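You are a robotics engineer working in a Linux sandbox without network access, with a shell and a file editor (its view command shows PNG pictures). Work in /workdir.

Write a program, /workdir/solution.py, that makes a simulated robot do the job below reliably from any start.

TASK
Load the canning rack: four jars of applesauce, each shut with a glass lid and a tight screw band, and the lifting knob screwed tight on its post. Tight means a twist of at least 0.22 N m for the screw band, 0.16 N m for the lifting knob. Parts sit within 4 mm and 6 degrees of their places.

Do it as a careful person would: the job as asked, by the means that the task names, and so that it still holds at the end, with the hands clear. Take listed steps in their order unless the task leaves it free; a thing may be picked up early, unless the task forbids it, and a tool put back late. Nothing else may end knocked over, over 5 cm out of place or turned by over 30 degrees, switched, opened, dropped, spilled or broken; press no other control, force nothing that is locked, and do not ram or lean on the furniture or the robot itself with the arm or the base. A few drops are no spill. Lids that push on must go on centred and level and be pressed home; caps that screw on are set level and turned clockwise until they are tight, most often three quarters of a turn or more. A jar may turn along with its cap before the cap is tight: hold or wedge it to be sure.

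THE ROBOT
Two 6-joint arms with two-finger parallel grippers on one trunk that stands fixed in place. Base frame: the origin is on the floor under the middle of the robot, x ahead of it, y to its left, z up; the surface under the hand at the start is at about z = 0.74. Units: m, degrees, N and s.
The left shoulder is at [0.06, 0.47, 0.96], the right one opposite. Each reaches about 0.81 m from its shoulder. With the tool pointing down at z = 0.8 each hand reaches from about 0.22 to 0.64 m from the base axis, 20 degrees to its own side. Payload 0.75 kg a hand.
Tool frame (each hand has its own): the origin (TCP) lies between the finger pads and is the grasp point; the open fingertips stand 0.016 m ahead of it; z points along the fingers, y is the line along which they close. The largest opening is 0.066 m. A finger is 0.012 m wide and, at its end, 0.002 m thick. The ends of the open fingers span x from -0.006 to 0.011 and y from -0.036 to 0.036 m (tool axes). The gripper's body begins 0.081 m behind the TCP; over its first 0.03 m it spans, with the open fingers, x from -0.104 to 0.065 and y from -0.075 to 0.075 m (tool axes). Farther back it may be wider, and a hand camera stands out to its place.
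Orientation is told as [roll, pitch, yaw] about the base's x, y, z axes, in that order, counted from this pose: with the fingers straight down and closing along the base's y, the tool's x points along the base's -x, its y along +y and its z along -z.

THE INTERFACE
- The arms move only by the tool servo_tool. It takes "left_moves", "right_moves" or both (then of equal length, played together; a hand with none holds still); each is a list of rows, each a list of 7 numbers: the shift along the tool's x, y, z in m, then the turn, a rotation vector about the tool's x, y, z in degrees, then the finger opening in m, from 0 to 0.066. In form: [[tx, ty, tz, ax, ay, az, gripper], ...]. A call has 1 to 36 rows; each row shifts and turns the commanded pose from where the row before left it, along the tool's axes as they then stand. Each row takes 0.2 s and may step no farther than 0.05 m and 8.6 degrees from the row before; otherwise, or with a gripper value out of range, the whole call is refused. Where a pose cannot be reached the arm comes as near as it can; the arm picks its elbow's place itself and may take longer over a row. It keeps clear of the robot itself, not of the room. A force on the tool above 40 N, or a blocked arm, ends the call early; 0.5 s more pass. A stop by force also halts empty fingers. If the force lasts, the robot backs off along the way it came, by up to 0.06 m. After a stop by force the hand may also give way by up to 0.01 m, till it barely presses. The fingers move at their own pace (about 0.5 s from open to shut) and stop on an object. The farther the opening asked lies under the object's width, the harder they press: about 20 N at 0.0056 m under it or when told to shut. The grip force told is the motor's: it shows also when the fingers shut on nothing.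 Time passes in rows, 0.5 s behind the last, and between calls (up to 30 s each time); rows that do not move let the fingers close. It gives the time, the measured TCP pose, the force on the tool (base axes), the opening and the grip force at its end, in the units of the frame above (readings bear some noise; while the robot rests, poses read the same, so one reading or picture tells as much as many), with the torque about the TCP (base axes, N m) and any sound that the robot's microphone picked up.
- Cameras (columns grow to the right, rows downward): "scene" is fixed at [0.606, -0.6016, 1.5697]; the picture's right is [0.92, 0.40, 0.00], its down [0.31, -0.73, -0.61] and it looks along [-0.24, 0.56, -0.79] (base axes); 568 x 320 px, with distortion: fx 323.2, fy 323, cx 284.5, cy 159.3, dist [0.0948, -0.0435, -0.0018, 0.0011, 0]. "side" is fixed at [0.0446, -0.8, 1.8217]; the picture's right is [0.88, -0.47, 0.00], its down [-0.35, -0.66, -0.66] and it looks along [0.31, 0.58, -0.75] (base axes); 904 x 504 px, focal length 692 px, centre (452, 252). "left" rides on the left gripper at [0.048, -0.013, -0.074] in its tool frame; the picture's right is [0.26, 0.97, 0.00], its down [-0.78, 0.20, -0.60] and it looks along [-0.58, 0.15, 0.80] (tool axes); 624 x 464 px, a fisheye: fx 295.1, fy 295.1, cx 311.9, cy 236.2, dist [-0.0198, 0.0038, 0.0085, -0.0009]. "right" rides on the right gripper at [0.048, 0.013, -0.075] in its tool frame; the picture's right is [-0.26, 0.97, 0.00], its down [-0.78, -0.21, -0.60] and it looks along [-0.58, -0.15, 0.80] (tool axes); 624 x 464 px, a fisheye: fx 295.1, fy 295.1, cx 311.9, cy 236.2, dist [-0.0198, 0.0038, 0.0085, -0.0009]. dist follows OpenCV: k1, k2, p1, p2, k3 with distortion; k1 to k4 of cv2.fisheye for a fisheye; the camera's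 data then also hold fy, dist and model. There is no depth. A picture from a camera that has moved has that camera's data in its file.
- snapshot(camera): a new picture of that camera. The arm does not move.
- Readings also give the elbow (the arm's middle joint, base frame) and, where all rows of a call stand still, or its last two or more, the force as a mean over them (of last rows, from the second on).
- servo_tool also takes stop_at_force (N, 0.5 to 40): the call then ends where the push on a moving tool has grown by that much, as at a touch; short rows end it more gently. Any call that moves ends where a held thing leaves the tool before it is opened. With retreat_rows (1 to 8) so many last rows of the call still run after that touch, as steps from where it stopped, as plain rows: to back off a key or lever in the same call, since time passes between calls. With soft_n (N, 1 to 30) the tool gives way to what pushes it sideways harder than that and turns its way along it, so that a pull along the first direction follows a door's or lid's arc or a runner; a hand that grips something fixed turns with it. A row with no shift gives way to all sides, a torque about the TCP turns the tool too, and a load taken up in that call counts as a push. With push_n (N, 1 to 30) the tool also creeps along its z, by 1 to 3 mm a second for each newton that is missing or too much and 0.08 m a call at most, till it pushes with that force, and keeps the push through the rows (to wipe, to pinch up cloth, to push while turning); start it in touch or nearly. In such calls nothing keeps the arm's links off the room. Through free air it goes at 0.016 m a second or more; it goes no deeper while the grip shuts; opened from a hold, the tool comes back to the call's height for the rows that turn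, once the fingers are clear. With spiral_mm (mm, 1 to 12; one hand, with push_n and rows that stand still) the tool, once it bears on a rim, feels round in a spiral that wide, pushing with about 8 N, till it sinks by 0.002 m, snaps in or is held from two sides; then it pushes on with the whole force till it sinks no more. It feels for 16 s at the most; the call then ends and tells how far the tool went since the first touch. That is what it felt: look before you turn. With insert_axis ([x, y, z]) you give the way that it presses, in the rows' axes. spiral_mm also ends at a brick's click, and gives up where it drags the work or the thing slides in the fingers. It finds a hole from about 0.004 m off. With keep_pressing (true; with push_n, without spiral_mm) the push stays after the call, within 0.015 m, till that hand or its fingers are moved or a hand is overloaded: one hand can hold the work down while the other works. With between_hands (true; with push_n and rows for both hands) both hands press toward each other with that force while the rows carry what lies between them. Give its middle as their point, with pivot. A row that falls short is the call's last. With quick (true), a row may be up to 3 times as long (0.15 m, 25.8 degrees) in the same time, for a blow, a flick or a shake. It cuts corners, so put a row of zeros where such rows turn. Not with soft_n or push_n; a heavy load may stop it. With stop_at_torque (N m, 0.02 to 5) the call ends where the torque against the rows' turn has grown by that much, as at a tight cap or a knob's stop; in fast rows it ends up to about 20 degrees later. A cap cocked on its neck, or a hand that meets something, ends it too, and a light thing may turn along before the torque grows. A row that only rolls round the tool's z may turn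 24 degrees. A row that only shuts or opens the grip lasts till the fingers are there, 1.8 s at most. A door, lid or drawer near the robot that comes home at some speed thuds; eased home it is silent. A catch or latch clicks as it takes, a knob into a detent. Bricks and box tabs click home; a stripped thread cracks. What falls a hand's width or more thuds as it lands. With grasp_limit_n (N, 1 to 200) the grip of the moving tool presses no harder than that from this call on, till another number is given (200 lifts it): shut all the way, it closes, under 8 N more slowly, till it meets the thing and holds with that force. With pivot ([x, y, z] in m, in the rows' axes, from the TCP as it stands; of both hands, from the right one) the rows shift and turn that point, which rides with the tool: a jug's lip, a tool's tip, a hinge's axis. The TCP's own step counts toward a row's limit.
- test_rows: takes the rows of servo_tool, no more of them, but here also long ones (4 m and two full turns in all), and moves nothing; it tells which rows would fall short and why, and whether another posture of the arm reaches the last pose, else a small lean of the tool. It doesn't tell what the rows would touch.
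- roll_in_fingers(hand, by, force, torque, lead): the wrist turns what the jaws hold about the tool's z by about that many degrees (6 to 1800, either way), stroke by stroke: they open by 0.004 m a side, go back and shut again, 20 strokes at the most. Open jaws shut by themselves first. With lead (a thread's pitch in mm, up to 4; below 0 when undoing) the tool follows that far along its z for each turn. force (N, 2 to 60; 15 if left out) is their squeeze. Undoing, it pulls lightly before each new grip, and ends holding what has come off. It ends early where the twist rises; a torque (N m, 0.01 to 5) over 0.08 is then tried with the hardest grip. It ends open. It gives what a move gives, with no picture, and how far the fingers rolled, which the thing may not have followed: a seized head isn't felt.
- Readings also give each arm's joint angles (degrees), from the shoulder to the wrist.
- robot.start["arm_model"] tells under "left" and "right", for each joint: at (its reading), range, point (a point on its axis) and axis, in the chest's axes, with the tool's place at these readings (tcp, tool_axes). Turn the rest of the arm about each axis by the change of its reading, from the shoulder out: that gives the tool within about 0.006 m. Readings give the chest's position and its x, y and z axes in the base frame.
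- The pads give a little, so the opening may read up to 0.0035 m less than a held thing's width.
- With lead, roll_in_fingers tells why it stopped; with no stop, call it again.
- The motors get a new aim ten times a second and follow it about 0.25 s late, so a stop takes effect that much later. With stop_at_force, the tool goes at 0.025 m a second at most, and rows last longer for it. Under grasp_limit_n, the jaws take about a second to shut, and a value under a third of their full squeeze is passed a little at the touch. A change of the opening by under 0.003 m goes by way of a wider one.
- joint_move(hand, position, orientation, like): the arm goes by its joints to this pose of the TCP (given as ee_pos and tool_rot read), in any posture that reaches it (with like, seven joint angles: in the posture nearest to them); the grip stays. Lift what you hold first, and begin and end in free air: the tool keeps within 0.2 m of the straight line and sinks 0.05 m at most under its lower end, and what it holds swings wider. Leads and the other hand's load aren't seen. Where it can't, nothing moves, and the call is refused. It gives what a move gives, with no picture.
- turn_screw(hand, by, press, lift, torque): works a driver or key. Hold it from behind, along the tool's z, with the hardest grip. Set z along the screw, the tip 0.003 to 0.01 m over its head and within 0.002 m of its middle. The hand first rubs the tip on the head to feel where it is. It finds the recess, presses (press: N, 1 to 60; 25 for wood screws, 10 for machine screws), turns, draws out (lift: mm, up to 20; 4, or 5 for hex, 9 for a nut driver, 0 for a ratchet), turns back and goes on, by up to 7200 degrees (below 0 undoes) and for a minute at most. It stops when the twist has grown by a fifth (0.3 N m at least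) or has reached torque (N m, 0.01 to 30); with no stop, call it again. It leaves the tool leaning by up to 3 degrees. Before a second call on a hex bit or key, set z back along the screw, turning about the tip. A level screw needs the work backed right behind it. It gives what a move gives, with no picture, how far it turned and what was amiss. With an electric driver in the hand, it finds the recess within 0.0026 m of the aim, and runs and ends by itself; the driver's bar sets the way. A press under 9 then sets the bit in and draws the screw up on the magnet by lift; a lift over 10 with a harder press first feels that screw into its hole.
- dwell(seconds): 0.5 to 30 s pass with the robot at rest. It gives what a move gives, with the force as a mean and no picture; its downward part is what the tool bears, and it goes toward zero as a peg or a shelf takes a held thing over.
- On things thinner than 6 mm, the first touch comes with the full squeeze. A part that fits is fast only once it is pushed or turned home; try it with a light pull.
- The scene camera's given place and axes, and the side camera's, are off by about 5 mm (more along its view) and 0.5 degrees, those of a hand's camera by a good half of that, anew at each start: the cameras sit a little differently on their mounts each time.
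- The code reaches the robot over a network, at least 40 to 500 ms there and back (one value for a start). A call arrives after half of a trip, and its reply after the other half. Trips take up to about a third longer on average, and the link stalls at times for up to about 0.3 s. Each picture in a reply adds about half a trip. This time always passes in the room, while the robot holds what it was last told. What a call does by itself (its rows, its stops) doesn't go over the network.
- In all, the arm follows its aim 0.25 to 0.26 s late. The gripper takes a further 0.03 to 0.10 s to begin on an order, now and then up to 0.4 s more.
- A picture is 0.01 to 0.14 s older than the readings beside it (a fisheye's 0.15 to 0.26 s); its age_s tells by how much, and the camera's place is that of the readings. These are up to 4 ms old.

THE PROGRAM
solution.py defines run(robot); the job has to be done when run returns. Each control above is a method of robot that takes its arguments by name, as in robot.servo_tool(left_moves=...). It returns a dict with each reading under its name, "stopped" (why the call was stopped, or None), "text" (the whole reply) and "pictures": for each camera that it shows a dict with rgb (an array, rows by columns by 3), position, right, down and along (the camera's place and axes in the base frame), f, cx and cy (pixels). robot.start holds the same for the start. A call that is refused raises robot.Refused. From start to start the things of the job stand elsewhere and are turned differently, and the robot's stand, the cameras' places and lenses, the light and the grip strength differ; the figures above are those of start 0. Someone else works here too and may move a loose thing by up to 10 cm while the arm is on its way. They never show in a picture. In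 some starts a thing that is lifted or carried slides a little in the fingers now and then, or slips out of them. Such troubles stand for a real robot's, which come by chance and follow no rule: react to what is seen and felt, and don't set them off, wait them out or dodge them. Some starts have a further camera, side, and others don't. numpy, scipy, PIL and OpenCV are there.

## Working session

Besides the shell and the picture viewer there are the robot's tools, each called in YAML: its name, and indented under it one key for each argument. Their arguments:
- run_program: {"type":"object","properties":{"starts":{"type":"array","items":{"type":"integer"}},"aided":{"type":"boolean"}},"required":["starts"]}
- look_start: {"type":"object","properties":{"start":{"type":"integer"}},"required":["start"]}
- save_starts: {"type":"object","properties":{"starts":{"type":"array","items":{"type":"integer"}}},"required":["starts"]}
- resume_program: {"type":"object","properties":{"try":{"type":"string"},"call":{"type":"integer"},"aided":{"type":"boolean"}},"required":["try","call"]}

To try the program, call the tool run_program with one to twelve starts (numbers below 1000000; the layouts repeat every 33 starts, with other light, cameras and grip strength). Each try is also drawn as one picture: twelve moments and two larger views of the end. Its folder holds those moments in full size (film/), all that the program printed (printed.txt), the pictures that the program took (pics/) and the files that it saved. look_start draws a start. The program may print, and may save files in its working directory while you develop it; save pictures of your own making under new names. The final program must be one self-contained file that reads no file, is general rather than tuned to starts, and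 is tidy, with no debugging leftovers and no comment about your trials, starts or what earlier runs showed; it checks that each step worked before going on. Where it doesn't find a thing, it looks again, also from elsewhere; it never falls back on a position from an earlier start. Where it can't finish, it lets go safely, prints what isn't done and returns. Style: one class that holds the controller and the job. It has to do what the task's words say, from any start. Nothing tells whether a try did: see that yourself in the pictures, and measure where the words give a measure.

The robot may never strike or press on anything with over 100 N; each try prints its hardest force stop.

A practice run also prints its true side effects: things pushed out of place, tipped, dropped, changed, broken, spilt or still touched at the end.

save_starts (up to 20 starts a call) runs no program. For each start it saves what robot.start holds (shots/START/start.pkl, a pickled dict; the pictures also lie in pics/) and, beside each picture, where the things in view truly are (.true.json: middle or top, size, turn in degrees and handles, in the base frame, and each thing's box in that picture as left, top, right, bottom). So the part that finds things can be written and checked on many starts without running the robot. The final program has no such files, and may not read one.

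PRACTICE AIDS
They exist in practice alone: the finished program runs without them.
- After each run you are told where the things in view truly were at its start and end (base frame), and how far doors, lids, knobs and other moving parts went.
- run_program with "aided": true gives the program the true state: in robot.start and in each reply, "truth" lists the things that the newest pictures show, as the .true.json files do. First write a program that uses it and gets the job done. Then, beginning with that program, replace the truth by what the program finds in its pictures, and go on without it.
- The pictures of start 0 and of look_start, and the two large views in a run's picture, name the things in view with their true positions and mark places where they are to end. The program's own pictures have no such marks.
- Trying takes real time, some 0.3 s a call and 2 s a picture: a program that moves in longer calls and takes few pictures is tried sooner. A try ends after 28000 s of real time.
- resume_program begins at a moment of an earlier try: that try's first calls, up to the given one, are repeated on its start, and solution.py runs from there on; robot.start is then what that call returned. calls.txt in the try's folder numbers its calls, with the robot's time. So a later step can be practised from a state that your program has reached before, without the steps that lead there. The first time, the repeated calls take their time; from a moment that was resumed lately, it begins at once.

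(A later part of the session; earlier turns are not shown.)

```bash
cd /workdir; cat src/a_geom.py src/b_vision.py
```

```text
"""Shut four jars with lid and band, load them into the canning rack and screw on its knob.

The hand cameras find everything. The first round of pictures also calibrates both arms, so that
every pose below is a true pose and not a motor reading. The job then runs as a loop that picks its
next step from what was last seen; a step that fails is left safely and planned again.
"""
from itertools import product
from types import SimpleNamespace as Record

import cv2
import numpy as np
from scipy.ndimage import map_coordinates
from scipy.optimize import least_squares
from scipy.spatial.transform import Rotation

X, Y, Z = np.eye(3)
TABLE = 0.74
SIDE = {"left": 1, "right": -1}

# The arms. Joint angles are in degrees: waist, shoulder, elbow, forearm roll, wrist pitch and roll.
DOWN = np.diag([-1.0, 1.0, -1.0])
UPPER_ARM, FOREARM, HAND = 0.3059, 0.300, 0.1997
OPEN = 0.066
# An arm's error: six joint offsets, the shift of its base (mm) and two tilts of its camera.
ERROR_MEAN = np.array([0, -0.88, 0.49, 0, 0, 0, -1.3, 0, -1.5, 0, 0])
ERROR_MODES = np.diag([0.2, 0.3, 0.3, 2.5, 1.4, 2.5, 2.0, 1.6, 1.8, 0.2, 0.2])
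ERROR_MODES[[0, 7, 6], [3, 3, 4]] = -0.82, -1.3, 3.8


def turn(vector):
    """Rotation matrices of rotation vectors given in degrees."""
    vector = np.asarray(vector, float)
    matrices = Rotation.from_rotvec(vector.reshape(-1, 3), degrees=True).as_matrix()
    return matrices.reshape(vector.shape + (3,))


def about(axis, angle):
    return turn(np.multiply.outer(angle, axis))


def turn_of(matrix):
    return Rotation.from_matrix(matrix).as_rotvec(degrees=True)


def length(vector):
    return np.linalg.norm(vector, axis=-1)


def unit(vector):
    return vector / (length(vector)[..., None] + 1e-12)


def wrap(angle):
    return (angle + 180) % 360 - 180


def lean_of(axis):
    return np.degrees(np.arctan2(length(axis[:2]), axis[2]))


def leaning(axis):
    """The smallest rotation that takes the vertical to this axis."""
    return turn(unit(np.cross(Z, axis)) * lean_of(axis))


def shoulder(hand):
    return np.array([0.06, 0.47 * SIDE[hand], 0.9602])


def bearing(hand, point):
    offset = point - shoulder(hand)
    return np.degrees(np.arctan2(offset[..., 1], offset[..., 0]))


def pointing(yaw, tilt=0.0):
    """Tool axes with the fingers closing level, tilted forward from straight down."""
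    return about(Z, yaw) @ about(-Y, tilt) @ DOWN


def forward(hand, q):
    """Tool position and axes at these joint angles."""
    waist = about(Z, q[..., 0])
    upper = waist @ about(Y, q[..., 1] - 90)
    fore = upper @ about(Y, q[..., 2])
    wrist = fore @ about(X, q[..., 3]) @ about(Y, q[..., 4]) @ about(X, q[..., 5])
    position = shoulder(hand) + UPPER_ARM * upper[..., 0] + FOREARM * fore[..., 0] + HAND * wrist[..., 0]
    return position, wrist[..., ::-1] * [-1, 1, 1]


def inverse(hand, position, axes, bend=1):
    """Joint angles for a tool pose, with the wrist bent down (bend 1) or up (bend -1)."""
    arm = position - HAND * axes[..., 2] - shoulder(hand)
    span = length(arm)
    elbow = np.arccos(np.clip((span**2 - UPPER_ARM**2 - FOREARM**2) / (2 * UPPER_ARM * FOREARM), -1, 1))
    rise = np.arcsin(arm[..., 2] / span) + np.arctan2(FOREARM * np.sin(elbow), UPPER_ARM + FOREARM * np.cos(elbow))
    waist = np.arctan2(arm[..., 1], arm[..., 0])
    fore = about(Z, np.degrees(waist)) @ about(Y, np.degrees(elbow - rise))
    m = fore.swapaxes(-1, -2) @ (axes[..., ::-1] * [1, 1, -1])
    wrist = (np.arctan2(bend * m[..., 1, 0], -bend * m[..., 2, 0]),
             bend * np.arccos(np.clip(m[..., 0, 0], -1, 1)),
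             np.arctan2(bend * m[..., 0, 1], bend * m[..., 0, 2]))
    return np.degrees(np.stack([waist, np.pi / 2 - rise, elbow, *wrist], -1))


def reachable(q):
    """Whether a posture keeps well off the joints' limits and the wrist's singularity."""
    return ((q > [-120, -30, 21, -70, 12, -150]) & (q < [120, 79.5, 140, 70, 120, 150])).all(-1)


def tipped(hand, position, axes, angle):
    """These axes, tilted further away from the shoulder."""
    return about(about(Z, bearing(hand, position)) @ -Y, angle) @ axes


def within_reach(hand, position, axes):
    """These axes, tipped as far as the arm needs to get there."""
    options = tipped(hand, position, axes, np.arange(70))
    return options[np.argmax(inverse(hand, position, options)[:, 2] > 20)]


def levers(q):
    """How far the upper arm, the forearm and the hand stand out against gravity."""
    return np.sin(np.radians(np.cumsum(q[..., [1, 2, 4]], -1)))


def joint_error(q, error):
    """True joint angles less the read ones: fixed offsets and the links' sag."""
    sag = np.array([[0, 0.40, 0, 0, 0, 0], [0, 0.20, -0.26, 0, 0, 0], [0, 0.07, -0.09, 0, 0.2, 0]])
    return error[:6] + levers(q) @ sag


def true_pose(hand, q, error):
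    position, axes = forward(hand, q + joint_error(q, error))
    return position + error[6:9] / 1000, axes


def friction_band(q):
    """Middle and half width of the band within which the joints trail their command."""
    load = levers(q) @ [0.55 * UPPER_ARM, 0.3 * FOREARM, 0.1 * HAND]
    low = np.array([-0.18, 2 * load, -0.1, -0.17, -0.28, -0.18])
    high = np.array([0.18, 0.8 + 9 * load, 0.95, 0.17, 0.28, 0.18])
    return (high + low) / 2, (high - low) / 2


def hand_points(opening):
    """Points on the fingers and on the gripper's body, in the tool frame."""
    points = []
    for back in np.arange(0, 0.09, 0.0125):
        outer = opening / 2 + min(0.002 + 0.48 * back, 0.042)
        points += [(x, side * y, 0.016 - back) for x in (-0.006 - 0.25 * back, 0.011 + 0.17 * back)
                   for y in (opening / 2, outer) for side in (1, -1)]
    for z in (-0.081, -0.111):
        points += [(x, y, z) for x in (-0.035, 0, 0.035) for y in np.linspace(-0.075, 0.075, 7)]
        points += [(x, y, z) for x in (-0.104, -0.082, -0.06, 0.05, 0.065) for y in (-0.027, 0, 0.027)]
    points += product((-0.035, 0.035), (-0.03, 0, 0.03), (-0.14, -0.17, -0.2, -0.23))
    return np.array(points + [(0.053, y, -0.07) for y in (-0.018, 0.018)])


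def placed(points, position, axes):
    """Points of a frame, for each of its poses."""
    return points @ axes.swapaxes(-1, -2) + position[..., None, :]


def ring(radius, z, at=(0, 0), lobes=0.0, count=64):
    angle = np.arange(count) * 2 * np.pi / count
    radius = radius + lobes * np.cos(8 * angle)
    return np.stack([at[0] + radius * np.cos(angle), at[1] + radius * np.sin(angle), np.full(count, z)], -1)


def hull(shade, sign, *rings):
    """The outline round some rings, inside which a shade of the picture is higher (1) or lower (-1)."""
    return Record(points=np.vstack(rings), shade=shade, sign=sign, closed=True)


def finger_outlines(opening):
    corners = np.array([[13.86, 10.8, -10], [9.58, -1.01, 13.16], [0.18, -1.28, 12.57], [-12.8, 2.21, -25]]) / 1000
    return [Record(points=(corners + Y * opening / 2) * [1, side, 1], shade="dark", sign=-side, closed=False)
            for side in (1, -1)]


# How a round feature looks from above: rings (shade, from, to, weight) that find it in a picture, circles
# (shade, radius, least, most) whose shades confirm it, and the share of its outline that has to fit.
SAUCE = Record(score=0.6,
               rings=[("orange", 0, 0.017, 0.5), ("sauce", 0, 0.017, 0.5), ("sauce", 0.022, 0.028, -0.7)],
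               circles=[("orange", 0.005, 0.8, 1), ("orange", 0.015, 0.8, 1), ("sauce", 0.015, 0.55, 1)])
GASKET = Record(score=0.8,
                rings=[("red", 0.0195, 0.0235, 1.5), ("red", 0, 0.016, -1.5), ("orange", 0, 0.022, -1)],
                circles=[("red", 0.008, -0.7, 0.15), ("red", 0.0165, -0.7, 0.2), ("orange", 0.0212, 0, 0.3),
                         ("dark", 0.01, 0, 0.6)])
BRASS = Record(score=0.75,
               rings=[("orange", 0.021, 0.026, 1), ("orange", 0, 0.012, -0.6), ("orange", 0.032, 0.037, -0.4)],
               circles=[("orange", 0.0235, 0.7, 1)])
BLACK = Record(score=0.78,
               rings=[("dark", 0, 0.014, 1), ("dark", 0.022, 0.028, -1)],
               circles=[("dark", 0.005, 0.4, 1), ("dark", 0.012, 0.4, 1), ("orange", 0.019, 0, 0.3)])

FILLING = ring(0.0236, 0.004), ring(0.025, 0.01), ring(0.025, 0.0496)
BAND = np.vstack([ring(0.02774, -0.0005), ring(0.02774, 0.0176), ring(0.0267, 0.021)])
BAND_HOLE = hull("orange", -1, ring(0.0198, 0.079))
SHUT_JAR = hull("orange", 1, *FILLING, BAND + Z * 0.0585)

# The parts, with heights counted from each one's foot. A jar is "lidded" once it bears a lid, "banded" once it
# bears a band too and "shut" once that is tight. mark: the height of its round feature; shape: its outlines;
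# hold: where the pads take it; depth: how far below that the fingertips may go; width: what the grip then reads.
PARTS = {
    "jar": Record(radius=0.028, height=0.068, mark=0.058, hold=0.040, depth=0.012, width=0.055, look=SAUCE,
                  shape=[hull("sauce", 1, ring(0.0197, 0.0575)), hull("orange", 1, *FILLING, ring(0.0201, 0.058))]),
    "lidded": Record(radius=0.028, height=0.0755, mark=0.0692, hold=0.040, depth=0.012, width=0.055, look=GASKET,
                     shape=[hull("red", -1, ring(0.01887, 0.0692))]),
    "banded": Record(radius=0.0285, height=0.0795, mark=0.0795, hold=0.040, depth=0.012, width=0.055, look=BRASS,
                     shape=[BAND_HOLE]),
    "shut": Record(radius=0.0285, height=0.0795, mark=0.0795, hold=0.070, depth=0.011, width=0.055, look=BRASS,
                   shape=[BAND_HOLE, SHUT_JAR]),
    "lid": Record(radius=0.024, height=0.013, mark=0.0067, hold=0.010, depth=0.008, width=0.047, look=GASKET,
                  shape=[hull("red", -1, ring(0.01887, 0.0067))]),
    "band": Record(radius=0.0285, height=0.021, mark=0.021, hold=0.012, depth=0.009, width=0.055, look=BRASS,
                   shape=[hull("orange", 1, BAND)]),
    "knob": Record(radius=0.018, height=0.0346, mark=0.03, hold=0.028, depth=0.012, width=0.034, look=BLACK,
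                   shape=[hull("dark", 1, *(ring(0.01646, z, lobes=0.00128) for z in (0.023, 0.0346)))]),
}
JARS = ("jar", "lidded", "banded", "shut")

RACK_RADIUS, PLATE, WELL_RIM, POST_TOP = 0.104, 0.005, 0.023, 0.117
WELLS = about(Z, np.arange(4) * 90) @ [0.0467, 0.0467, 0]
HOLES = np.vstack([WELLS, *(about(Z, np.arange(4) * 90) @ [r, 0, 0] for r in (0.040, 0.075))])
RACK_SHAPE = [hull("grey", 1, ring(0.1035, 0, count=128), ring(0.1035, PLATE, count=128)),
              *(hull("grey", -1, ring(0.005, PLATE / 2, at, count=16)) for at in HOLES)]

# The map of the table top.
CELL = 0.0025
CELLS = np.stack(np.meshgrid(np.arange(0.15, 0.9, CELL), np.arange(-0.6, 0.6, CELL), [TABLE], indexing="ij"), -1)[:, :, 0]


def colours(rgb):
    """Red and blue against green, and green itself, all as logarithms."""
    log = np.log(cv2.GaussianBlur(np.asarray(rgb, np.float32), (0, 0), 0.8) + 6)
    return log[..., 0] - log[..., 1], log[..., 2] - log[..., 1], log[..., 1]


def table_colour(rgbs):
    """The commonest greenish colour in these pictures."""
    red, blue, light = (np.ravel(layer) for layer in zip(*map(colours, rgbs)))
    green = (light > np.log(55)) & (light < np.log(245)) & (red + blue < -0.1) & (red < 0.15)
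    counts, reds, blues = np.histogram2d(red[green], blue[green], bins=80, range=((-0.55, 0.25), (-0.55, 0.25)))
    i, j = np.unravel_index(cv2.GaussianBlur(counts, (0, 0), 2).argmax(), counts.shape)
    green &= np.hypot(red - reds[i] - 0.005, blue - blues[j] - 0.005) < 0.05
    return [np.median(layer[green]) for layer in (red, blue, light)]


def shades(rgb, table):
    """Maps of how each pixel differs from the table top."""
    red, blue, light = (layer - level for layer, level in zip(colours(rgb), table))
    bare = (np.hypot(red, blue) < 0.075) & (light > -1.0)
    if bare.sum() > 5000:
        light = light - np.median(light[bare])
    return dict(orange=np.clip((red - blue - 0.15) / 0.55, 0, 1), red=np.clip(red / 0.25, -1, 1),
                sauce=np.clip(0.25 - (red + blue) / 0.35, 0, 1), grey=np.clip((red + blue) / 0.25, 0, 1),
                dark=np.clip((-light - 0.35) / 0.75, 0, 1), bare=bare.astype(np.float32),
                pale=(bare | ((light > -0.15) & (red + blue > 0) & (abs(red - blue) < 0.3))).astype(np.float32))


def project(view, points):
    """Pixels of points in a fisheye picture."""
    ray = (points - view.eye) @ view.axes
    aside = length(ray[..., :2]) + 1e-12
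    angle = np.arctan2(aside, ray[..., 2])
    scale = angle * np.polyval([*view.dist[::-1], 1], angle**2) / aside
    return ray[..., :2] * scale[..., None] * view.focal + view.centre


def sample(image, pixels):
    return map_coordinates(image, [pixels[..., 1], pixels[..., 0]], order=1)


def hide(view, points):
    """Mark what lies inside the outline round these points as hidden."""
    outline = cv2.convexHull(project(view, points).round().astype(np.int32))
    cv2.fillPoly(view.clear, [outline], 0)


def hide_fingers(view, opening):
    """Mark the fingers as hidden in a view that is given in the tool frame."""
    for finger in finger_outlines(opening):
        corners = project(view, finger.points)
        outer, inner = 9 * corners[0] - 8 * corners[1], 9 * corners[3] - 8 * corners[2]
        outline = [np.vstack([outer, corners, inner, [outer[0], inner[1]]]).round().astype(np.int32)]
        cv2.fillPoly(view.clear, outline, 0)
        cv2.polylines(view.clear, outline, True, 0, 9)


def envelope(thing, margin=0.0):
    part = PARTS[thing.kind]
    rings = [ring(part.radius + margin, z, count=16) for z in (0, part.height)]
    return placed(np.vstack(rings), thing.at, thing.axes)


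def from_above(view, height, *images):
    """Images of a view, redrawn on the table's map as if all they show lay at this height."""
    coarse = project(view, CELLS[1::3, 1::3] + Z * height).astype(np.float32)
    pixels = cv2.resize(coarse, (0, 0), fx=3, fy=3)
    return [cv2.remap(image, pixels, None, cv2.INTER_LINEAR) for image in images]


def ring_mean(image, inner, outer):
    size = int(outer / CELL)
    radius = np.hypot(*np.mgrid[-size:size + 1, -size:size + 1]) * CELL
    kernel = ((radius >= inner) & (radius <= outer)).astype(np.float32)
    return cv2.filter2D(image, -1, kernel / kernel.sum(), borderType=cv2.BORDER_CONSTANT)


def on_map(image, points):
    return sample(image.astype(np.float32), (points - CELLS[0, 0])[..., 1::-1] / CELL)


def find_edges(view, outline, at, axes, reach):
    """Points along an outline, with the normal, the offset and the strength of the nearest edge."""
    points = outline.points @ axes.T + at
    pixels = project(view, points)
    if outline.closed:
        order = cv2.convexHull(pixels.astype(np.float32), returnPoints=False)[:, 0]
        order = np.append(order, order[0])
        points, pixels = points[order], pixels[order]
    run = np.append(0, np.cumsum(length(np.diff(pixels, axis=0))))
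    count = int(np.clip(run[-1] / 4, 10, 90))
    where = np.interp((np.arange(count) + 0.5) / count * run[-1], run, np.arange(len(run)))
    chord = np.diff(points, axis=0)[where.astype(int)]
    points = points[where.astype(int)] + chord * (where % 1)[:, None]
    pixels = project(view, points)
    normal = unit(project(view, points + 1e-4 * unit(chord)) - pixels)[:, ::-1] * [1, -1]

    steps = np.arange(-reach - 1, reach + 1.1, 0.5)
    lines = pixels[:, None] + steps[:, None] * normal[:, None]
    profile = outline.sign * sample(view.shades[outline.shade], lines)
    drop = (profile[:, :-4] - profile[:, 4:]) * (sample(view.clear, lines[:, 2:-2]) > 0.99)
    steps = steps[2:-2]
    best = np.argmax(drop * np.exp(-0.5 * (steps / reach) ** 2), 1)
    top = drop[np.arange(count), best]
    peak = np.clip(drop - top[:, None] / 2, 0, None) * (abs(steps - steps[best, None]) <= 2.5) + 1e-9
    seen = sample(view.clear, pixels) > 0.99
    slope = np.stack([((project(view, points + 1e-5 * axis) - pixels) * normal).sum(1) for axis in (X, Y, Z)], 1)
    return points, slope * 1e5, peak @ steps / peak.sum(1), np.clip((top - 0.06) / 0.14, 0, 1) * seen, seen


def trace(views, shape, at, axes, shift, tilt, spin=1e-3, pivot=0.0, reaches=(6, 4, 3, 3)):
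    """Fit a shape's pose to the edges in some views, from a guess that is off by about so much (m, degrees).

    It turns about the point at the height pivot. The score is the share of the outline in view that fits.
    """
    spread = np.append(np.broadcast_to(shift, 3), np.radians([tilt, tilt, spin]))
    change, middle, posed, foot = np.zeros(6), at + pivot * axes[:, 2], axes, at
    for reach in reaches:
        edges = [find_edges(view, outline, foot, posed, reach) for view in views for outline in shape]
        points, slope, offset, strength, seen = map(np.concatenate, zip(*edges))
        slope = np.hstack([slope, np.cross(points - middle - change[:3], slope)])
        step = np.zeros(6)
        for tolerance in (1, 0.5, 0.3, 0.25):
            weight = strength / (1 + ((offset - slope @ step) / (tolerance * reach)) ** 2) ** 2 * 4 / reach**2
            step = np.linalg.solve(slope.T @ (slope * weight[:, None]) + np.diag(spread**-2),
                                   slope.T @ (weight * offset) - change / spread**2)
        change = change + step
        posed = turn(np.degrees(change[3:])) @ axes
        foot = middle + change[:3] - pivot * posed[:, 2]
    fitting = strength * (abs(offset - slope @ step) < 1 + 0.0005 * length(slope[:, :3]))
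    return Record(at=foot, axes=posed, score=fitting.sum() / max(seen.sum(), 1), seen=seen.mean())


def trace_part(view, kind, at, axes, shift, tilt, wide=()):
    part = PARTS[kind]
    spins, spin = ((0, 15, 30), 12) if kind == "knob" else ((0,), 1e-3)
    fits = [trace([view], part.shape, at, axes @ about(Z, angle), shift, tilt, spin, part.mark, (*wide, 8, 5, 3, 3))
            for angle in spins]
    return max(fits, key=lambda fit: fit.score)


def shade_round(view, shade, points):
    """The shade at those of these points that nothing in the hand hides."""
    pixels = project(view, points)
    return sample(view.shades[shade], pixels[sample(view.clear, pixels) > 0.99])


def looks_like(view, kind, fit):
    """Whether a fit is good and shows the part's own shades, and for a jar the sauce behind its near wall."""
    part = PARTS[kind]
    checks = [(shade, ring(radius, part.mark) @ fit.axes.T, *limits) for shade, radius, *limits in part.look.circles]
    if kind in JARS and lean_of(view.eye - fit.at - Z * part.mark) > 25:
        wall = 0.025 * unit((view.eye - fit.at) * [1, 1, 0])
        checks.append(("orange", wall + np.outer(np.linspace(0.025, 0.04, 6), Z), 0.15, 1))
    for shade, points, least, most in checks:
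        values = shade_round(view, shade, fit.at + points)
        if ((values >= least) & (values <= most)).sum() < 0.75 * len(values):
            return False
    return fit.score > part.look.score and fit.seen > 0.7


def detect(view, slack):
    """The parts that stand on the table, on the lid board or in the rack; slack allows for a poor calibration."""
    found = []
    for kind in ("jar", "lidded", "banded", "lid", "band", "knob"):
        part = PARTS[kind]
        names = {name for name, *_ in part.look.rings}
        clear, *layers = from_above(view, part.mark + 0.003, view.clear, *(view.shades[name] for name in names))
        layers = dict(zip(names, layers))
        match = sum(weight * ring_mean(layers[name], inner, outer) for name, inner, outer, weight in part.look.rings)
        match *= (unit(view.eye - CELLS - Z * part.mark)[..., 2] > 0.5) & (ring_mean(clear, 0, 0.022) > 0.7)
        raised = 0.009 if kind in ("lid", "banded") else 0.0
        tilt = 15 if part.look is GASKET else 1 + 100 * slack
        for cell in CELLS[(match == cv2.dilate(match, np.ones((15, 15)))) & (match > 0.4)]:
            fit = trace_part(view, kind, cell + Z * 0.003, np.eye(3), 0.02, tilt)
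            mark = fit.at + fit.axes[:, 2] * part.mark
            ray, height = mark - view.eye, mark[2] - part.mark - TABLE
            excess = height - np.clip(height, 0, raised)
            if abs(excess) > 0.004 + 0.03 * length(ray) + slack:
                continue
            shift = 0.005, 0.005, 0.0005 + slack + raised / 9
            fit = trace_part(view, kind, fit.at - ray * excess / ray[2], fit.axes, shift, tilt)
            around = shade_round(view, "bare", ring(0.052, TABLE, fit.at))
            if looks_like(view, kind, fit) and (kind == "banded" or around.sum() > 0.2 * len(around)):
                mark = fit.at + fit.axes[:, 2] * part.mark
                axes = leaning(fit.axes[:, 2]) if kind == "lid" else np.eye(3)
                found.append(Record(kind=kind, at=mark - axes[:, 2] * part.mark, axes=axes, range=length(ray),
                                    lean=lean_of(fit.axes[:, 2]), view=view, sightings=1))
    return found


def disc(at, radius):
    return length((CELLS - at)[..., :2]) < radius


def find_obstacles(views, ground, explained):
    """Upright cylinders (x, y, radius, top) that hold the things on the table which are no part of the job."""
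    wide = ring_mean(np.float32(ground), 0, 0.012) > 0.9
    unexplained = np.maximum.accumulate(wide) & ~explained
    tops = np.zeros(ground.shape, np.float32)
    floors = [cv2.erode(view.shades["pale"], np.ones((4, 4))) * view.clear for view in views]
    for height in np.arange(0.04, 0.15, 0.015):
        looks, through = np.sum([from_above(view, height, view.clear, floor) for view, floor in zip(views, floors)], 0)
        solid = ring_mean(np.float32((looks > 2.5) & (through < 0.5)), 0, 0.006) > 0.95
        tops[solid & unexplained] = height + 0.01
    # A broad patch is taken for a sheet that leans back from its front edge.
    covered = np.uint8(unexplained & (ring_mean(np.float32(ground), 0, 0.012) < 0.6))
    sheets = cv2.morphologyEx(covered, cv2.MORPH_OPEN, np.ones((37, 37)))
    slopes = np.minimum(sheets * np.cumsum(sheets, 0) * 1.5 * CELL + sheets * 0.015, 0.22)
    solids = []
    for heights, step, radius in ((tops * (sheets == 0), 3, 0.012), (slopes, 8, 0.018)):
        cells, heights = CELLS[::step, ::step], heights[::step, ::step]
        solids += [(x, y, radius, z + top) for (x, y, z), top in zip(cells[heights > 0], heights[heights > 0])]
    return solids


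def find_rack(views):
    """The rack's pose: the round patch that hides the table, turned so that its holes fit."""
    layers = np.array([from_above(view, PLATE / 2, view.clear, view.shades["bare"] * view.clear) for view in views])
    looks, bare = layers.sum(0)
    bare = (bare + 0.0005) / (looks + 0.001)
    match = ring_mean(bare, 0.108, 0.122) - 1.5 * ring_mean(bare, 0.05, 0.1)
    middle = CELLS.reshape(-1, 3)[match.argmax()]
    shifts = np.stack(np.meshgrid(*[np.arange(-4, 5) * CELL] * 2, [0]), -1).reshape(-1, 3)
    yaws = np.arange(-45, 45, 2)
    holes = HOLES @ about(Z, yaws).swapaxes(1, 2) + middle + shifts[:, None, None]
    match = on_map(ring_mean(bare, 0, 0.004) - ring_mean(bare, 0.007, 0.011), holes).sum(2)
    shift, yaw = np.unravel_index(match.argmax(), match.shape)
    return trace(views, RACK_SHAPE, middle + shifts[shift], about(Z, yaws[yaw]), (0.005, 0.005, 0.001), 0.1, 4)


def calibrate(sightings):
    """Both arms' errors: those with which the sightings of each part agree best."""
    places, records = [], []
    for found in sorted(sightings, key=lambda found: found.range):
        view, mark = found.view, found.at + found.axes[:, 2] * PARTS[found.kind].mark
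        same = [i for i, (kind, at) in enumerate(places) if kind == found.kind and length((at - mark)[:2]) < 0.04]
        if not same:
            places.append((found.kind, np.append(mark[:2], TABLE + PARTS[found.kind].mark)))
        position, axes = view.tool
        records.append((view.hand, view.q, (view.eye - position) @ axes, (mark - position) @ axes,
                        same[0] if same else len(places) - 1))
    hands, qs, eyes, features, numbers = map(np.array, zip(*records))
    kinds, places = map(np.array, zip(*places))
    size = len(ERROR_MEAN)

    def split(values):
        errors = {hand: ERROR_MEAN + ERROR_MODES @ values[i * size:(i + 1) * size] for i, hand in enumerate(SIDE)}
        return errors, values[2 * size:].reshape(-1, 3)

    def residuals(values):
        errors, shifts = split(values)
        result = [values[:2 * size], shifts[:, 2] / np.where(kinds == "lid", 5, 0.4)]
        for hand, error in errors.items():
            own = hands == hand
            position, axes = true_pose(hand, qs[own], error)
            expected = (places + shifts / 1000)[numbers[own]] - position
            miss = np.einsum("ni,nij->nj", expected, axes @ turn([*error[9:], 0])) - features[own]
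            ray = features[own] - eyes[own]
            along = unit(ray) * (miss * unit(ray)).sum(1)[:, None]
            miss = (miss - 0.85 * along) / (0.0002 + 0.002 * length(ray))[:, None]
            result.append(miss / (1 + (length(miss)[:, None] / outlier) ** 2) ** 0.35)
        return np.concatenate([np.ravel(part) for part in result])

    values = np.zeros(2 * size + places.size)
    for outlier in (20, 2):
        values = least_squares(residuals, values, max_nfev=15).x
    return split(values)[0]
```

```bash
cd /workdir; sed -n 1,420p src/c_job.py
```

```text
# Poses are given for the left hand and mirrored for the right one. A viewpoint is x, y, z, tilt and turn outward.
PARK = np.array([0.27, 0.42, 1.0])
VIEWPOINTS = [(0.33, 0.40, 0.98, 0, 0), (0.48, 0.38, 1.0, 10, 0), (0.62, 0.26, 0.98, 35, 0), (0.45, 0.24, 0.95, 0, 45),
              (0.50, 0.06, 1.0, 25, 0), (0.34, 0.02, 0.98, 0, 60), (0.40, 0.17, 0.93, 0, -50)]
# Where a thing lies in the tool frame when the camera looks at it: ahead of the fingers, or beside what they hold.
AHEAD, BESIDE = np.array([0, 0, 0.07]), np.array([0.035, 0, 0.07])
# The stances in which a hand may hold a thing: turns from the arm's bearing, and tilts.
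YAWS, TILTS = np.meshgrid(np.arange(-120, 121, 10), np.arange(0, 51, 5))
UPRIGHT_REACH = 0.56
WRIST_RANGE = 160
# The twists (N m) read at the wrist, friction included, that leave a band and the knob safely tight.
BAND_TWIST, KNOB_TWIST = 0.37, 0.30


def grip_pose(kind, at, axes, yaw, tilt):
    """The tool pose that holds a part in this stance."""
    part = PARTS[kind]
    tool = axes @ pointing(yaw, tilt)
    sin, cos = np.sin(np.radians(tilt)), np.cos(np.radians(tilt))
    lead = 0.007 * sin if kind in ("shut", "knob") else 0.004 + 0.003 * sin
    point = np.stack([lead, 0 * lead, 0.016 - (part.depth - (0.011 - lead) * sin) / cos], -1)
    return at + part.hold * axes[:, 2] - (tool @ point[..., None])[..., 0], tool


def jaws_for(kind):
    return min(OPEN, PARTS[kind].width + 0.018)


def top_of(thing):
    return thing.at + Z * PARTS[thing.kind].height


def seat(base, offset, sink, cost=0.0):
    """A place for a part's foot, which goes with its base; the part sinks so far into it."""
    return Record(base=base, offset=offset, sink=sink, cost=cost)


def on_table(at, cost=0.0):
    return seat(Record(kind="table", at=at, axes=np.eye(3)), np.zeros(3), 0.003, cost)


def place_of(goal):
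    return goal.base.at + goal.base.axes @ goal.offset


def distance_to_line(points, start, end):
    share = np.clip((points - start) @ (end - start) / ((end - start) @ (end - start) + 1e-12), 0, 1)
    return length((points - start - share[..., None] * (end - start))[..., :2])


class CanningJob:
    """The controller and the job. A step that cannot go on raises RuntimeError."""

    def __init__(self, robot):
        self.robot, self.reading = robot, robot.start
        self.arms = {hand: Record(error=ERROR_MEAN, opening=OPEN, held=None, parked=False) for hand in SIDE}
        for hand, arm in self.arms.items():
            picture = robot.start["pictures"][hand]
            position, axes = forward(hand, self.joints(hand))
            arm.camera = Record(eye=(picture["position"] - position) @ axes, dist=np.array(picture["dist"]),
                                axes=axes.T @ np.transpose([picture[name] for name in ("right", "down", "along")]),
                                focal=np.array([picture["f"], picture["fy"]]),
                                centre=np.array([picture["cx"], picture["cy"]]))
            self.resync(hand)
        self.things, self.obstacles, self.rack = [], [], None
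        self.ground = np.zeros(CELLS.shape[:2], bool)
        self.calibrated = self.knob_on = self.knob_tight = False
        self.chance = np.random.default_rng(0)

    # Moving an arm

    def joints(self, hand):
        axes = Rotation.from_euler("xyz", self.reading[hand + "_tool_rot"], degrees=True).as_matrix() @ DOWN
        bend = 1 if self.reading[hand + "_joint angles"][5] > 0 else -1
        return inverse(hand, np.array(self.reading[hand + "_ee_pos"]), axes, bend)

    def pose(self, hand):
        return true_pose(hand, self.joints(hand), self.arms[hand].error)

    def posture(self, hand, position, axes, bend=None):
        """The joint readings at which the tool truly has this pose."""
        error = self.arms[hand].error
        q = inverse(hand, position - error[6:9] / 1000, axes, bend or np.sign(self.joints(hand)[4]))
        return q - joint_error(q, error)

    def resync(self, hand, q=None):
        """Take the command to lie in the middle of the friction band round a posture."""
        arm = self.arms[hand]
        arm.bias, arm.play = np.zeros(6), np.zeros(6)
        arm.command = self.command_for(hand, self.joints(hand) if q is None else q, 0)

    def command_for(self, hand, q, play):
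        middle, half = friction_band(q)
        position, axes = forward(hand, q - middle + play * half)
        bias = self.arms[hand].bias
        return position - bias[:3], turn(-bias[3:]) @ axes

    def rows_to(self, hand, position, axes):
        arm = self.arms[hand]
        (start, posed), arm.command = arm.command, (position, axes)
        twist = turn_of(posed.T @ axes)
        count = int(max(length(position - start) / 0.049, length(twist) / 8.5)) + 1
        return [[*(position - start) / count @ posed @ turn(twist * i / count), *twist / count, arm.opening]
                for i in range(count)]

    def send(self, hand, rows, **limits):
        """Play rows; tells whether a rising twist has ended them."""
        for first in range(0, len(rows), 36):
            moves = {hand + "_moves": np.array(rows[first:first + 36], float).tolist()}
            self.reading = self.robot.servo_tool(**moves, **limits)
            stopped = self.reading["stopped"]
            if stopped:
                self.resync(hand)
                if "torque" in stopped and "stop_at_torque" in limits:
                    return True
                raise RuntimeError(stopped)
        return False

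    def follow(self, hand, postures, learn=0.0):
        """Lead the joints through their friction along some postures, and learn a share of the final miss."""
        arm, last, rows = self.arms[hand], self.joints(hand), []
        arm.parked = False
        for q in postures:
            arm.play, last = np.clip(arm.play + (q - last) / 0.06, -1, 1), q
            rows += self.rows_to(hand, *self.command_for(hand, q, arm.play))
        rows += [[0] * 6 + [arm.opening]] * 2 + self.rows_to(hand, *self.command_for(hand, last, 0))
        self.send(hand, rows)
        (position, axes), (goal, posed) = forward(hand, self.joints(hand)), forward(hand, last)
        limit = np.repeat([0.02, 3.5], 3)
        arm.bias = np.clip(arm.bias + learn * np.append(position - goal, turn_of(axes @ posed.T)), -limit, limit)

    def move(self, hand, position, axes, step=0.02):
        """Go in a straight line, and ease into its end."""
        start, posed = self.pose(hand)
        twist = turn_of(posed.T @ axes)
        count = int(max(length(position - start) / step, length(twist) / 6)) + 1
        shares = np.append(np.arange(1, count), [count - 0.4, count - 0.12, count])[:, None] / count
        self.follow(hand, self.posture(hand, start + shares * (position - start), posed @ turn(shares * twist)))

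    def settle(self, hand, position, axes, tolerance, back=0.012 * Z):
        """Come to a pose from the same side, again and again, until the hand rests close enough to it."""
        q = self.posture(hand, position, axes)
        away = self.posture(hand, position + back, axes) - q
        away = np.where(away < -0.05, -1, 1) * np.maximum(abs(away), [0.5, 0.8, 0.8, 1, 1, 1])
        for learn in (0.9, 0.7, 0.6, 0.5, 0.5, 0.5):
            self.follow(hand, q + np.outer([1, 1, 0.7, 0.4, 0.15, 0], away), learn)
            miss = self.pose(hand)[0] - position
            if length(np.cross(miss, unit(back))) < tolerance and length(miss) < 0.003:
                return

    def lower(self, hand, position, axes):
        """Go down to a pose, with a light push if the hand sticks; tells how far above it the hand rests."""
        self.move(hand, position, axes, 0.006)
        short = self.pose(hand)[0][2] - position[2]
        if short > 0.0015:
            self.move(hand, position - Z * min(short, 0.004), axes, 0.006)
        return self.pose(hand)[0][2] - position[2]

    def roll(self, hand, angle, step=24, **limits):
        """Turn the wrist, clockwise from above; tells whether a rising twist has stopped it."""
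        arm, count = self.arms[hand], int(abs(angle) / step) + 1
        arm.command = arm.command[0], arm.command[1] @ about(Z, angle)
        return self.send(hand, [[0, 0, 0, 0, 0, angle / count, arm.opening]] * count, **limits)

    def set_jaws(self, hand, opening, force=200):
        self.arms[hand].opening = opening
        self.send(hand, [[0] * 6 + [opening]] * 2, grasp_limit_n=force)

    def width(self, hand):
        return self.reading[hand + "_grip_width"]

    def grip(self, hand, kind):
        self.set_jaws(hand, 0, 20 if kind == "lid" else 200)
        if abs(self.width(hand) - PARTS[kind].width) > 0.0035:
            raise RuntimeError(f"the {hand} hand has missed the {kind}")

    def swing(self, hand, position, axes, bend):
        """Go by the joints, in free air; only so can the wrist bend the other way."""
        q = self.posture(hand, position, axes, bend)
        self.resync(hand, q)
        position, axes = self.arms[hand].command
        self.reading = self.robot.joint_move(
            hand=hand, position=position.tolist(), like=[-SIDE[hand] * q[0], q[1], 0, q[2], 0, q[4], 0],
            orientation=Rotation.from_matrix(axes @ DOWN).as_euler("xyz", degrees=True).tolist())
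        if self.reading["stopped"]:
            self.resync(hand)
            raise RuntimeError(self.reading["stopped"])

    # Keeping clear

    def gap(self, points, without=()):
        """How far each set of points stays from the things on the table."""
        solids = [(*thing.at[:2], PARTS[thing.kind].radius, envelope(thing)[:, 2].max())
                  for thing in self.things if not any(thing is other for other in without)]
        if self.rack and not any(self.rack is other for other in without):
            solids += [(*self.rack.at[:2], RACK_RADIUS, TABLE + WELL_RIM), (*self.rack.at[:2], 0.012, TABLE + POST_TOP)]
        corners = points.reshape(-1, 3).min(0), points.reshape(-1, 3).max(0)
        gaps = np.full(points.shape[:-2], 0.05)
        for x, y, radius, top in solids + self.obstacles:
            if length(np.clip([x, y, top], *corners)[:2] - (x, y)) < radius + 0.05 and corners[0][2] < top + 0.05:
                beside = np.hypot(points[..., 0] - x, points[..., 1] - y) - radius
                gaps = np.minimum(gaps, np.maximum(beside, points[..., 2] - top).min(-1))
        return gaps

    def is_clear(self, hand, position, axes):
        """Whether the hand and its load are well clear of everything in all these poses."""
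        arm = self.arms[hand]
        points = hand_points(arm.opening or self.width(hand))
        points = placed(np.vstack([points, envelope(arm.held)]) if arm.held else points, position, axes)
        return points[..., 2].min() > TABLE + 0.022 and self.gap(points).min() > (0.013 if arm.held else 0.018)

    def route(self, hand, position, axes):
        """Postures that go up, across and down, as low as is clear; a jar rather goes round things than over."""
        arm, ends = self.arms[hand], (self.pose(hand), (position, axes))

        def raised(end, height):
            point = np.append(end[0][:2], max(height, end[0][2]))
            return self.posture(hand, point, within_reach(hand, point, end[1]))

        low = min(end[0][2] for end in ends)
        aside = unit(np.cross(Z, position - ends[0][0]))
        bulges = (0, 0.04, -0.04, 0.08, -0.08) if arm.held and arm.held.kind in JARS else (0,)
        for level, bulge in product(np.arange(low, max(low + 0.01, 1.05), 0.012), bulges):
            first, last = (raised(end, level) for end in ends)
            middle, posed = true_pose(hand, (first + last) / 2, arm.error)
            via = middle + bulge * aside
            if bulge and on_map(ring_mean(np.float32(self.ground), 0, 0.05), via[None]) < 0.6:
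                continue
            sweep = length(position - ends[0][0]) / (0.028 if arm.held else 0.04), abs(last - first).max() / 7
            share = np.linspace(0, 1, int(max(sweep) + 30 * abs(bulge)) + 3)[:, None]
            curve = self.posture(hand, via, within_reach(hand, via, posed)) - (first + last) / 2
            across = first + share * (last - first) + 4 * share * (1 - share) * curve
            if self.is_clear(hand, *true_pose(hand, across, arm.error)):
                break
        up, down = ([raised(end, height) for height in np.arange(end[0][2], level, 0.02)] for end in ends)
        return [*up[1:], *across, *down[::-1]]

    def travel(self, hand, position, axes):
        self.follow(hand, self.route(hand, position, axes))

    def park(self, hand):
        if not self.arms[hand].parked:
            position = PARK * [1, SIDE[hand], 1]
            axes = pointing(bearing(hand, position))
            if self.joints(hand)[4] > 0:
                self.travel(hand, position, axes)
            self.swing(hand, position, axes, 1)
            self.arms[hand].parked = True

    def use(self, hand):
        """Make room for one hand by parking the other."""
        self.park("left" if hand == "right" else "right")

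    # Seeing

    def snapshot(self, hand):
        rgb = self.robot.snapshot(camera=hand)["pictures"][hand]["rgb"]
        return Record(hand=hand, rgb=rgb, q=self.joints(hand), opening=self.width(hand))

    def close_view(self, shot):
        """A picture as a view in the tool frame."""
        arm = self.arms[shot.hand]
        view = Record(**vars(shot), **vars(arm.camera), shades=shades(shot.rgb, arm.table))
        rows, columns = np.indices(shot.rgb.shape[:2])
        view.clear = np.float32(np.hypot(columns - view.centre[0], rows - view.centre[1]) < 1.03 * view.focal[0])
        view.clear[:3] = view.clear[-3:] = view.clear[:, :3] = view.clear[:, -3:] = 0
        return view

    def view_of(self, shot):
        """A picture as a view in the base frame, less the fingers and what they hold, which is measured anew."""
        arm, view = self.arms[shot.hand], self.close_view(shot)
        hide_fingers(view, shot.opening)
        if arm.held:
            fit = trace_part(view, arm.held.kind, arm.held.at, arm.held.axes, (0.003, 0.0007, 0.003), 4, (16, 10))
            if fit.score > 0.5:
                arm.held.at, arm.held.axes = fit.at, fit.axes
            hide(view, envelope(arm.held, 0.002))
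        position, axes = true_pose(shot.hand, shot.q, arm.error)
        axes = axes @ turn([*arm.error[9:], 0])
        view.tool, view.eye, view.axes = (position, axes), position + axes @ view.eye, axes @ view.axes
        return view

    def note(self, view):
        """Bring the table's map and the list of things up to date."""
        bare = cv2.erode(view.shades["bare"], np.ones((3, 3))) * view.clear
        self.ground |= from_above(view, 0, bare)[0] > 0.9
        for thing in self.things:
            part = PARTS[thing.kind]
            shown = shade_round(view, "bare", placed(ring(0.83 * part.radius, part.mark), thing.at, thing.axes))
            if shown.sum() > 60 and length(thing.at - view.eye) < 0.4:
                self.forget(thing)
        for found in detect(view, 0):
            same = [thing for thing in self.things if length((thing.at - found.at)[:2]) < 0.025
                    and (thing.kind == found.kind or {thing.kind, found.kind} <= set(JARS))]
            if not same:
                self.things.append(found)
                continue
            thing = same[0]
            found.sightings += thing.sightings
            if thing.kind == "shut" and found.kind == "banded":
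                found.kind = "shut"
            if found.range < max(0.22, thing.range) or length((thing.at - found.at)[:2]) > 0.01:
                vars(thing).update(vars(found))
            thing.sightings, thing.view = found.sightings, view

    def forget(self, thing):
        self.things = [other for other in self.things if other is not thing]

    def known(self, *kinds):
        return [thing for thing in self.things if thing.kind in kinds and (thing.sightings > 1 or thing.range < 0.22)]

    def look(self, hand):
        view = self.view_of(self.snapshot(hand))
        self.note(view)
        return view

    def look_at(self, hand, point, axes, offset):
        """Look with the point at this place in the tool frame, or from as much higher as is clear."""
        for extra in range(0, 60, 3):
            posed = tipped(hand, point, axes, extra)
            position = point - posed @ offset
            while not self.is_clear(hand, position, posed):
                position = position + Z * 0.006
            if inverse(hand, position, posed)[2] > 22:
                break
        self.travel(hand, position, posed)
        return self.look(hand)

    def inspect(self, hand, thing, axes, offset):
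        """Measure a thing from close by. If it is not seen from further back either, it is forgotten."""
        kind = thing.kind
        for back in (0, 0.03, 0.06):
            view = self.look_at(hand, top_of(thing), axes, offset + Z * back)
            if not any(thing is other for other in self.things):
                break
            if thing.view is view and thing.kind != kind:
                raise RuntimeError(f"the {kind} has turned out to be a {thing.kind} one")
            if thing.view is view:
                return
        self.forget(thing)
        raise RuntimeError(f"the {kind} is not where it was")

    def trace_rack(self, view):
        """Measure the rack in a view; tells whether it has stayed near its place."""
        for thing in self.known(*JARS, "knob"):
            hide(view, envelope(thing, 0.002))
        fit = trace([view], RACK_SHAPE, self.rack.at, self.rack.axes, (0.004, 0.004, 0.0007), 0.1, 4,
                    reaches=(14, 9, 5, 3, 3))
        if fit.score > 0.45 and fit.seen > 0.15:
            self.shift_rack(fit.at, fit.axes)
        return fit.score > 0.45 or fit.seen < 0.15

    def shift_rack(self, at, axes):
        """Give the rack a new pose, and with it all that it bears."""
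        at, axes = np.append(at[:2], TABLE), about(Z, np.degrees(np.arctan2(axes[1, 0], axes[0, 0])))
        for thing in filter(self.in_rack, self.things):
            thing.at = at + axes @ self.rack.axes.T @ (thing.at - self.rack.at)
        self.rack.at, self.rack.axes = at, axes

    def inspect_rack(self, hand):
        self.use(hand)
        axes = pointing(bearing(hand, self.rack.at))
        if not self.trace_rack(self.look_at(hand, self.rack.at, axes, np.array([0, 0, 0.16]))):
            self.survey()
            raise RuntimeError("the rack is not where it was")

    def survey(self):
        """Look over the whole table with both hands, each time from slightly different places."""
        shots = []
        for hand in sorted(SIDE, key=lambda hand: SIDE[hand] * self.pose(hand)[0][1]):
            self.use(hand)
            for *position, tilt, outward in VIEWPOINTS:
                position = np.multiply(position, [1, SIDE[hand], 1])
                position[:2] += self.calibrated * self.chance.uniform(-0.03, 0.03, 2)
                self.travel(hand, position, pointing(bearing(hand, position) + SIDE[hand] * outward, tilt))
                shots.append(self.snapshot(hand))
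        if not self.calibrated:
            self.learn_arms(shots)
        views = [self.view_of(shot) for shot in shots]
        fit = find_rack(views)
        if fit.score < 0.45:
            raise RuntimeError("the rack is not found")
        self.rack = self.rack or Record(kind="rack", at=fit.at, axes=fit.axes)
        quarters = round(turn_of(fit.axes.T @ self.rack.axes)[2] / 90)
        self.shift_rack(fit.at, fit.axes @ about(Z, 90 * quarters))
        for view in views:
            self.note(view)
        self.things = [thing for thing in self.known(*PARTS)
                       if self.in_rack(thing) or any(thing.view is view for view in views)]
        self.obstacles = find_obstacles(views, self.ground, self.footprints(0.02))

    def learn_arms(self, shots):
        """Learn from the first pictures how each camera sees the table, where it sits, and its arm's errors."""
        for hand, arm in self.arms.items():
            own = [shot for shot in shots if shot.hand == hand]
            arm.table = table_colour([shot.rgb for shot in own])
            fits = [trace([self.close_view(shot)], finger_outlines(shot.opening), np.zeros(3), np.eye(3),
                          (0.01, 0.01, 0.006), 0.005, reaches=(16, 10, 6, 4, 3, 3)) for shot in own]
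            arm.camera.eye = arm.camera.eye - np.median([fit.at for fit in fits], 0)
        for slack in (0.02, 0.008):
            sightings = [found for shot in shots for found in detect(self.view_of(shot), slack)]
            if len(sightings) < 10:
                raise RuntimeError("too little is seen on the table")
            for hand, error in calibrate(sightings).items():
                self.arms[hand].error = error
        self.calibrated = True

    # Planning

    def in_rack(self, thing):
        return length((thing.at - self.rack.at)[:2]) < RACK_RADIUS

    def footprints(self, margin):
        discs = [disc(thing.at, PARTS[thing.kind].radius + margin) for thing in self.things]
        return np.any([disc(self.rack.at, RACK_RADIUS + margin), *discs], 0)

    def table_room(self):
        """A map of how far each cell lies from the table's edges and from all that is not to be moved."""
```

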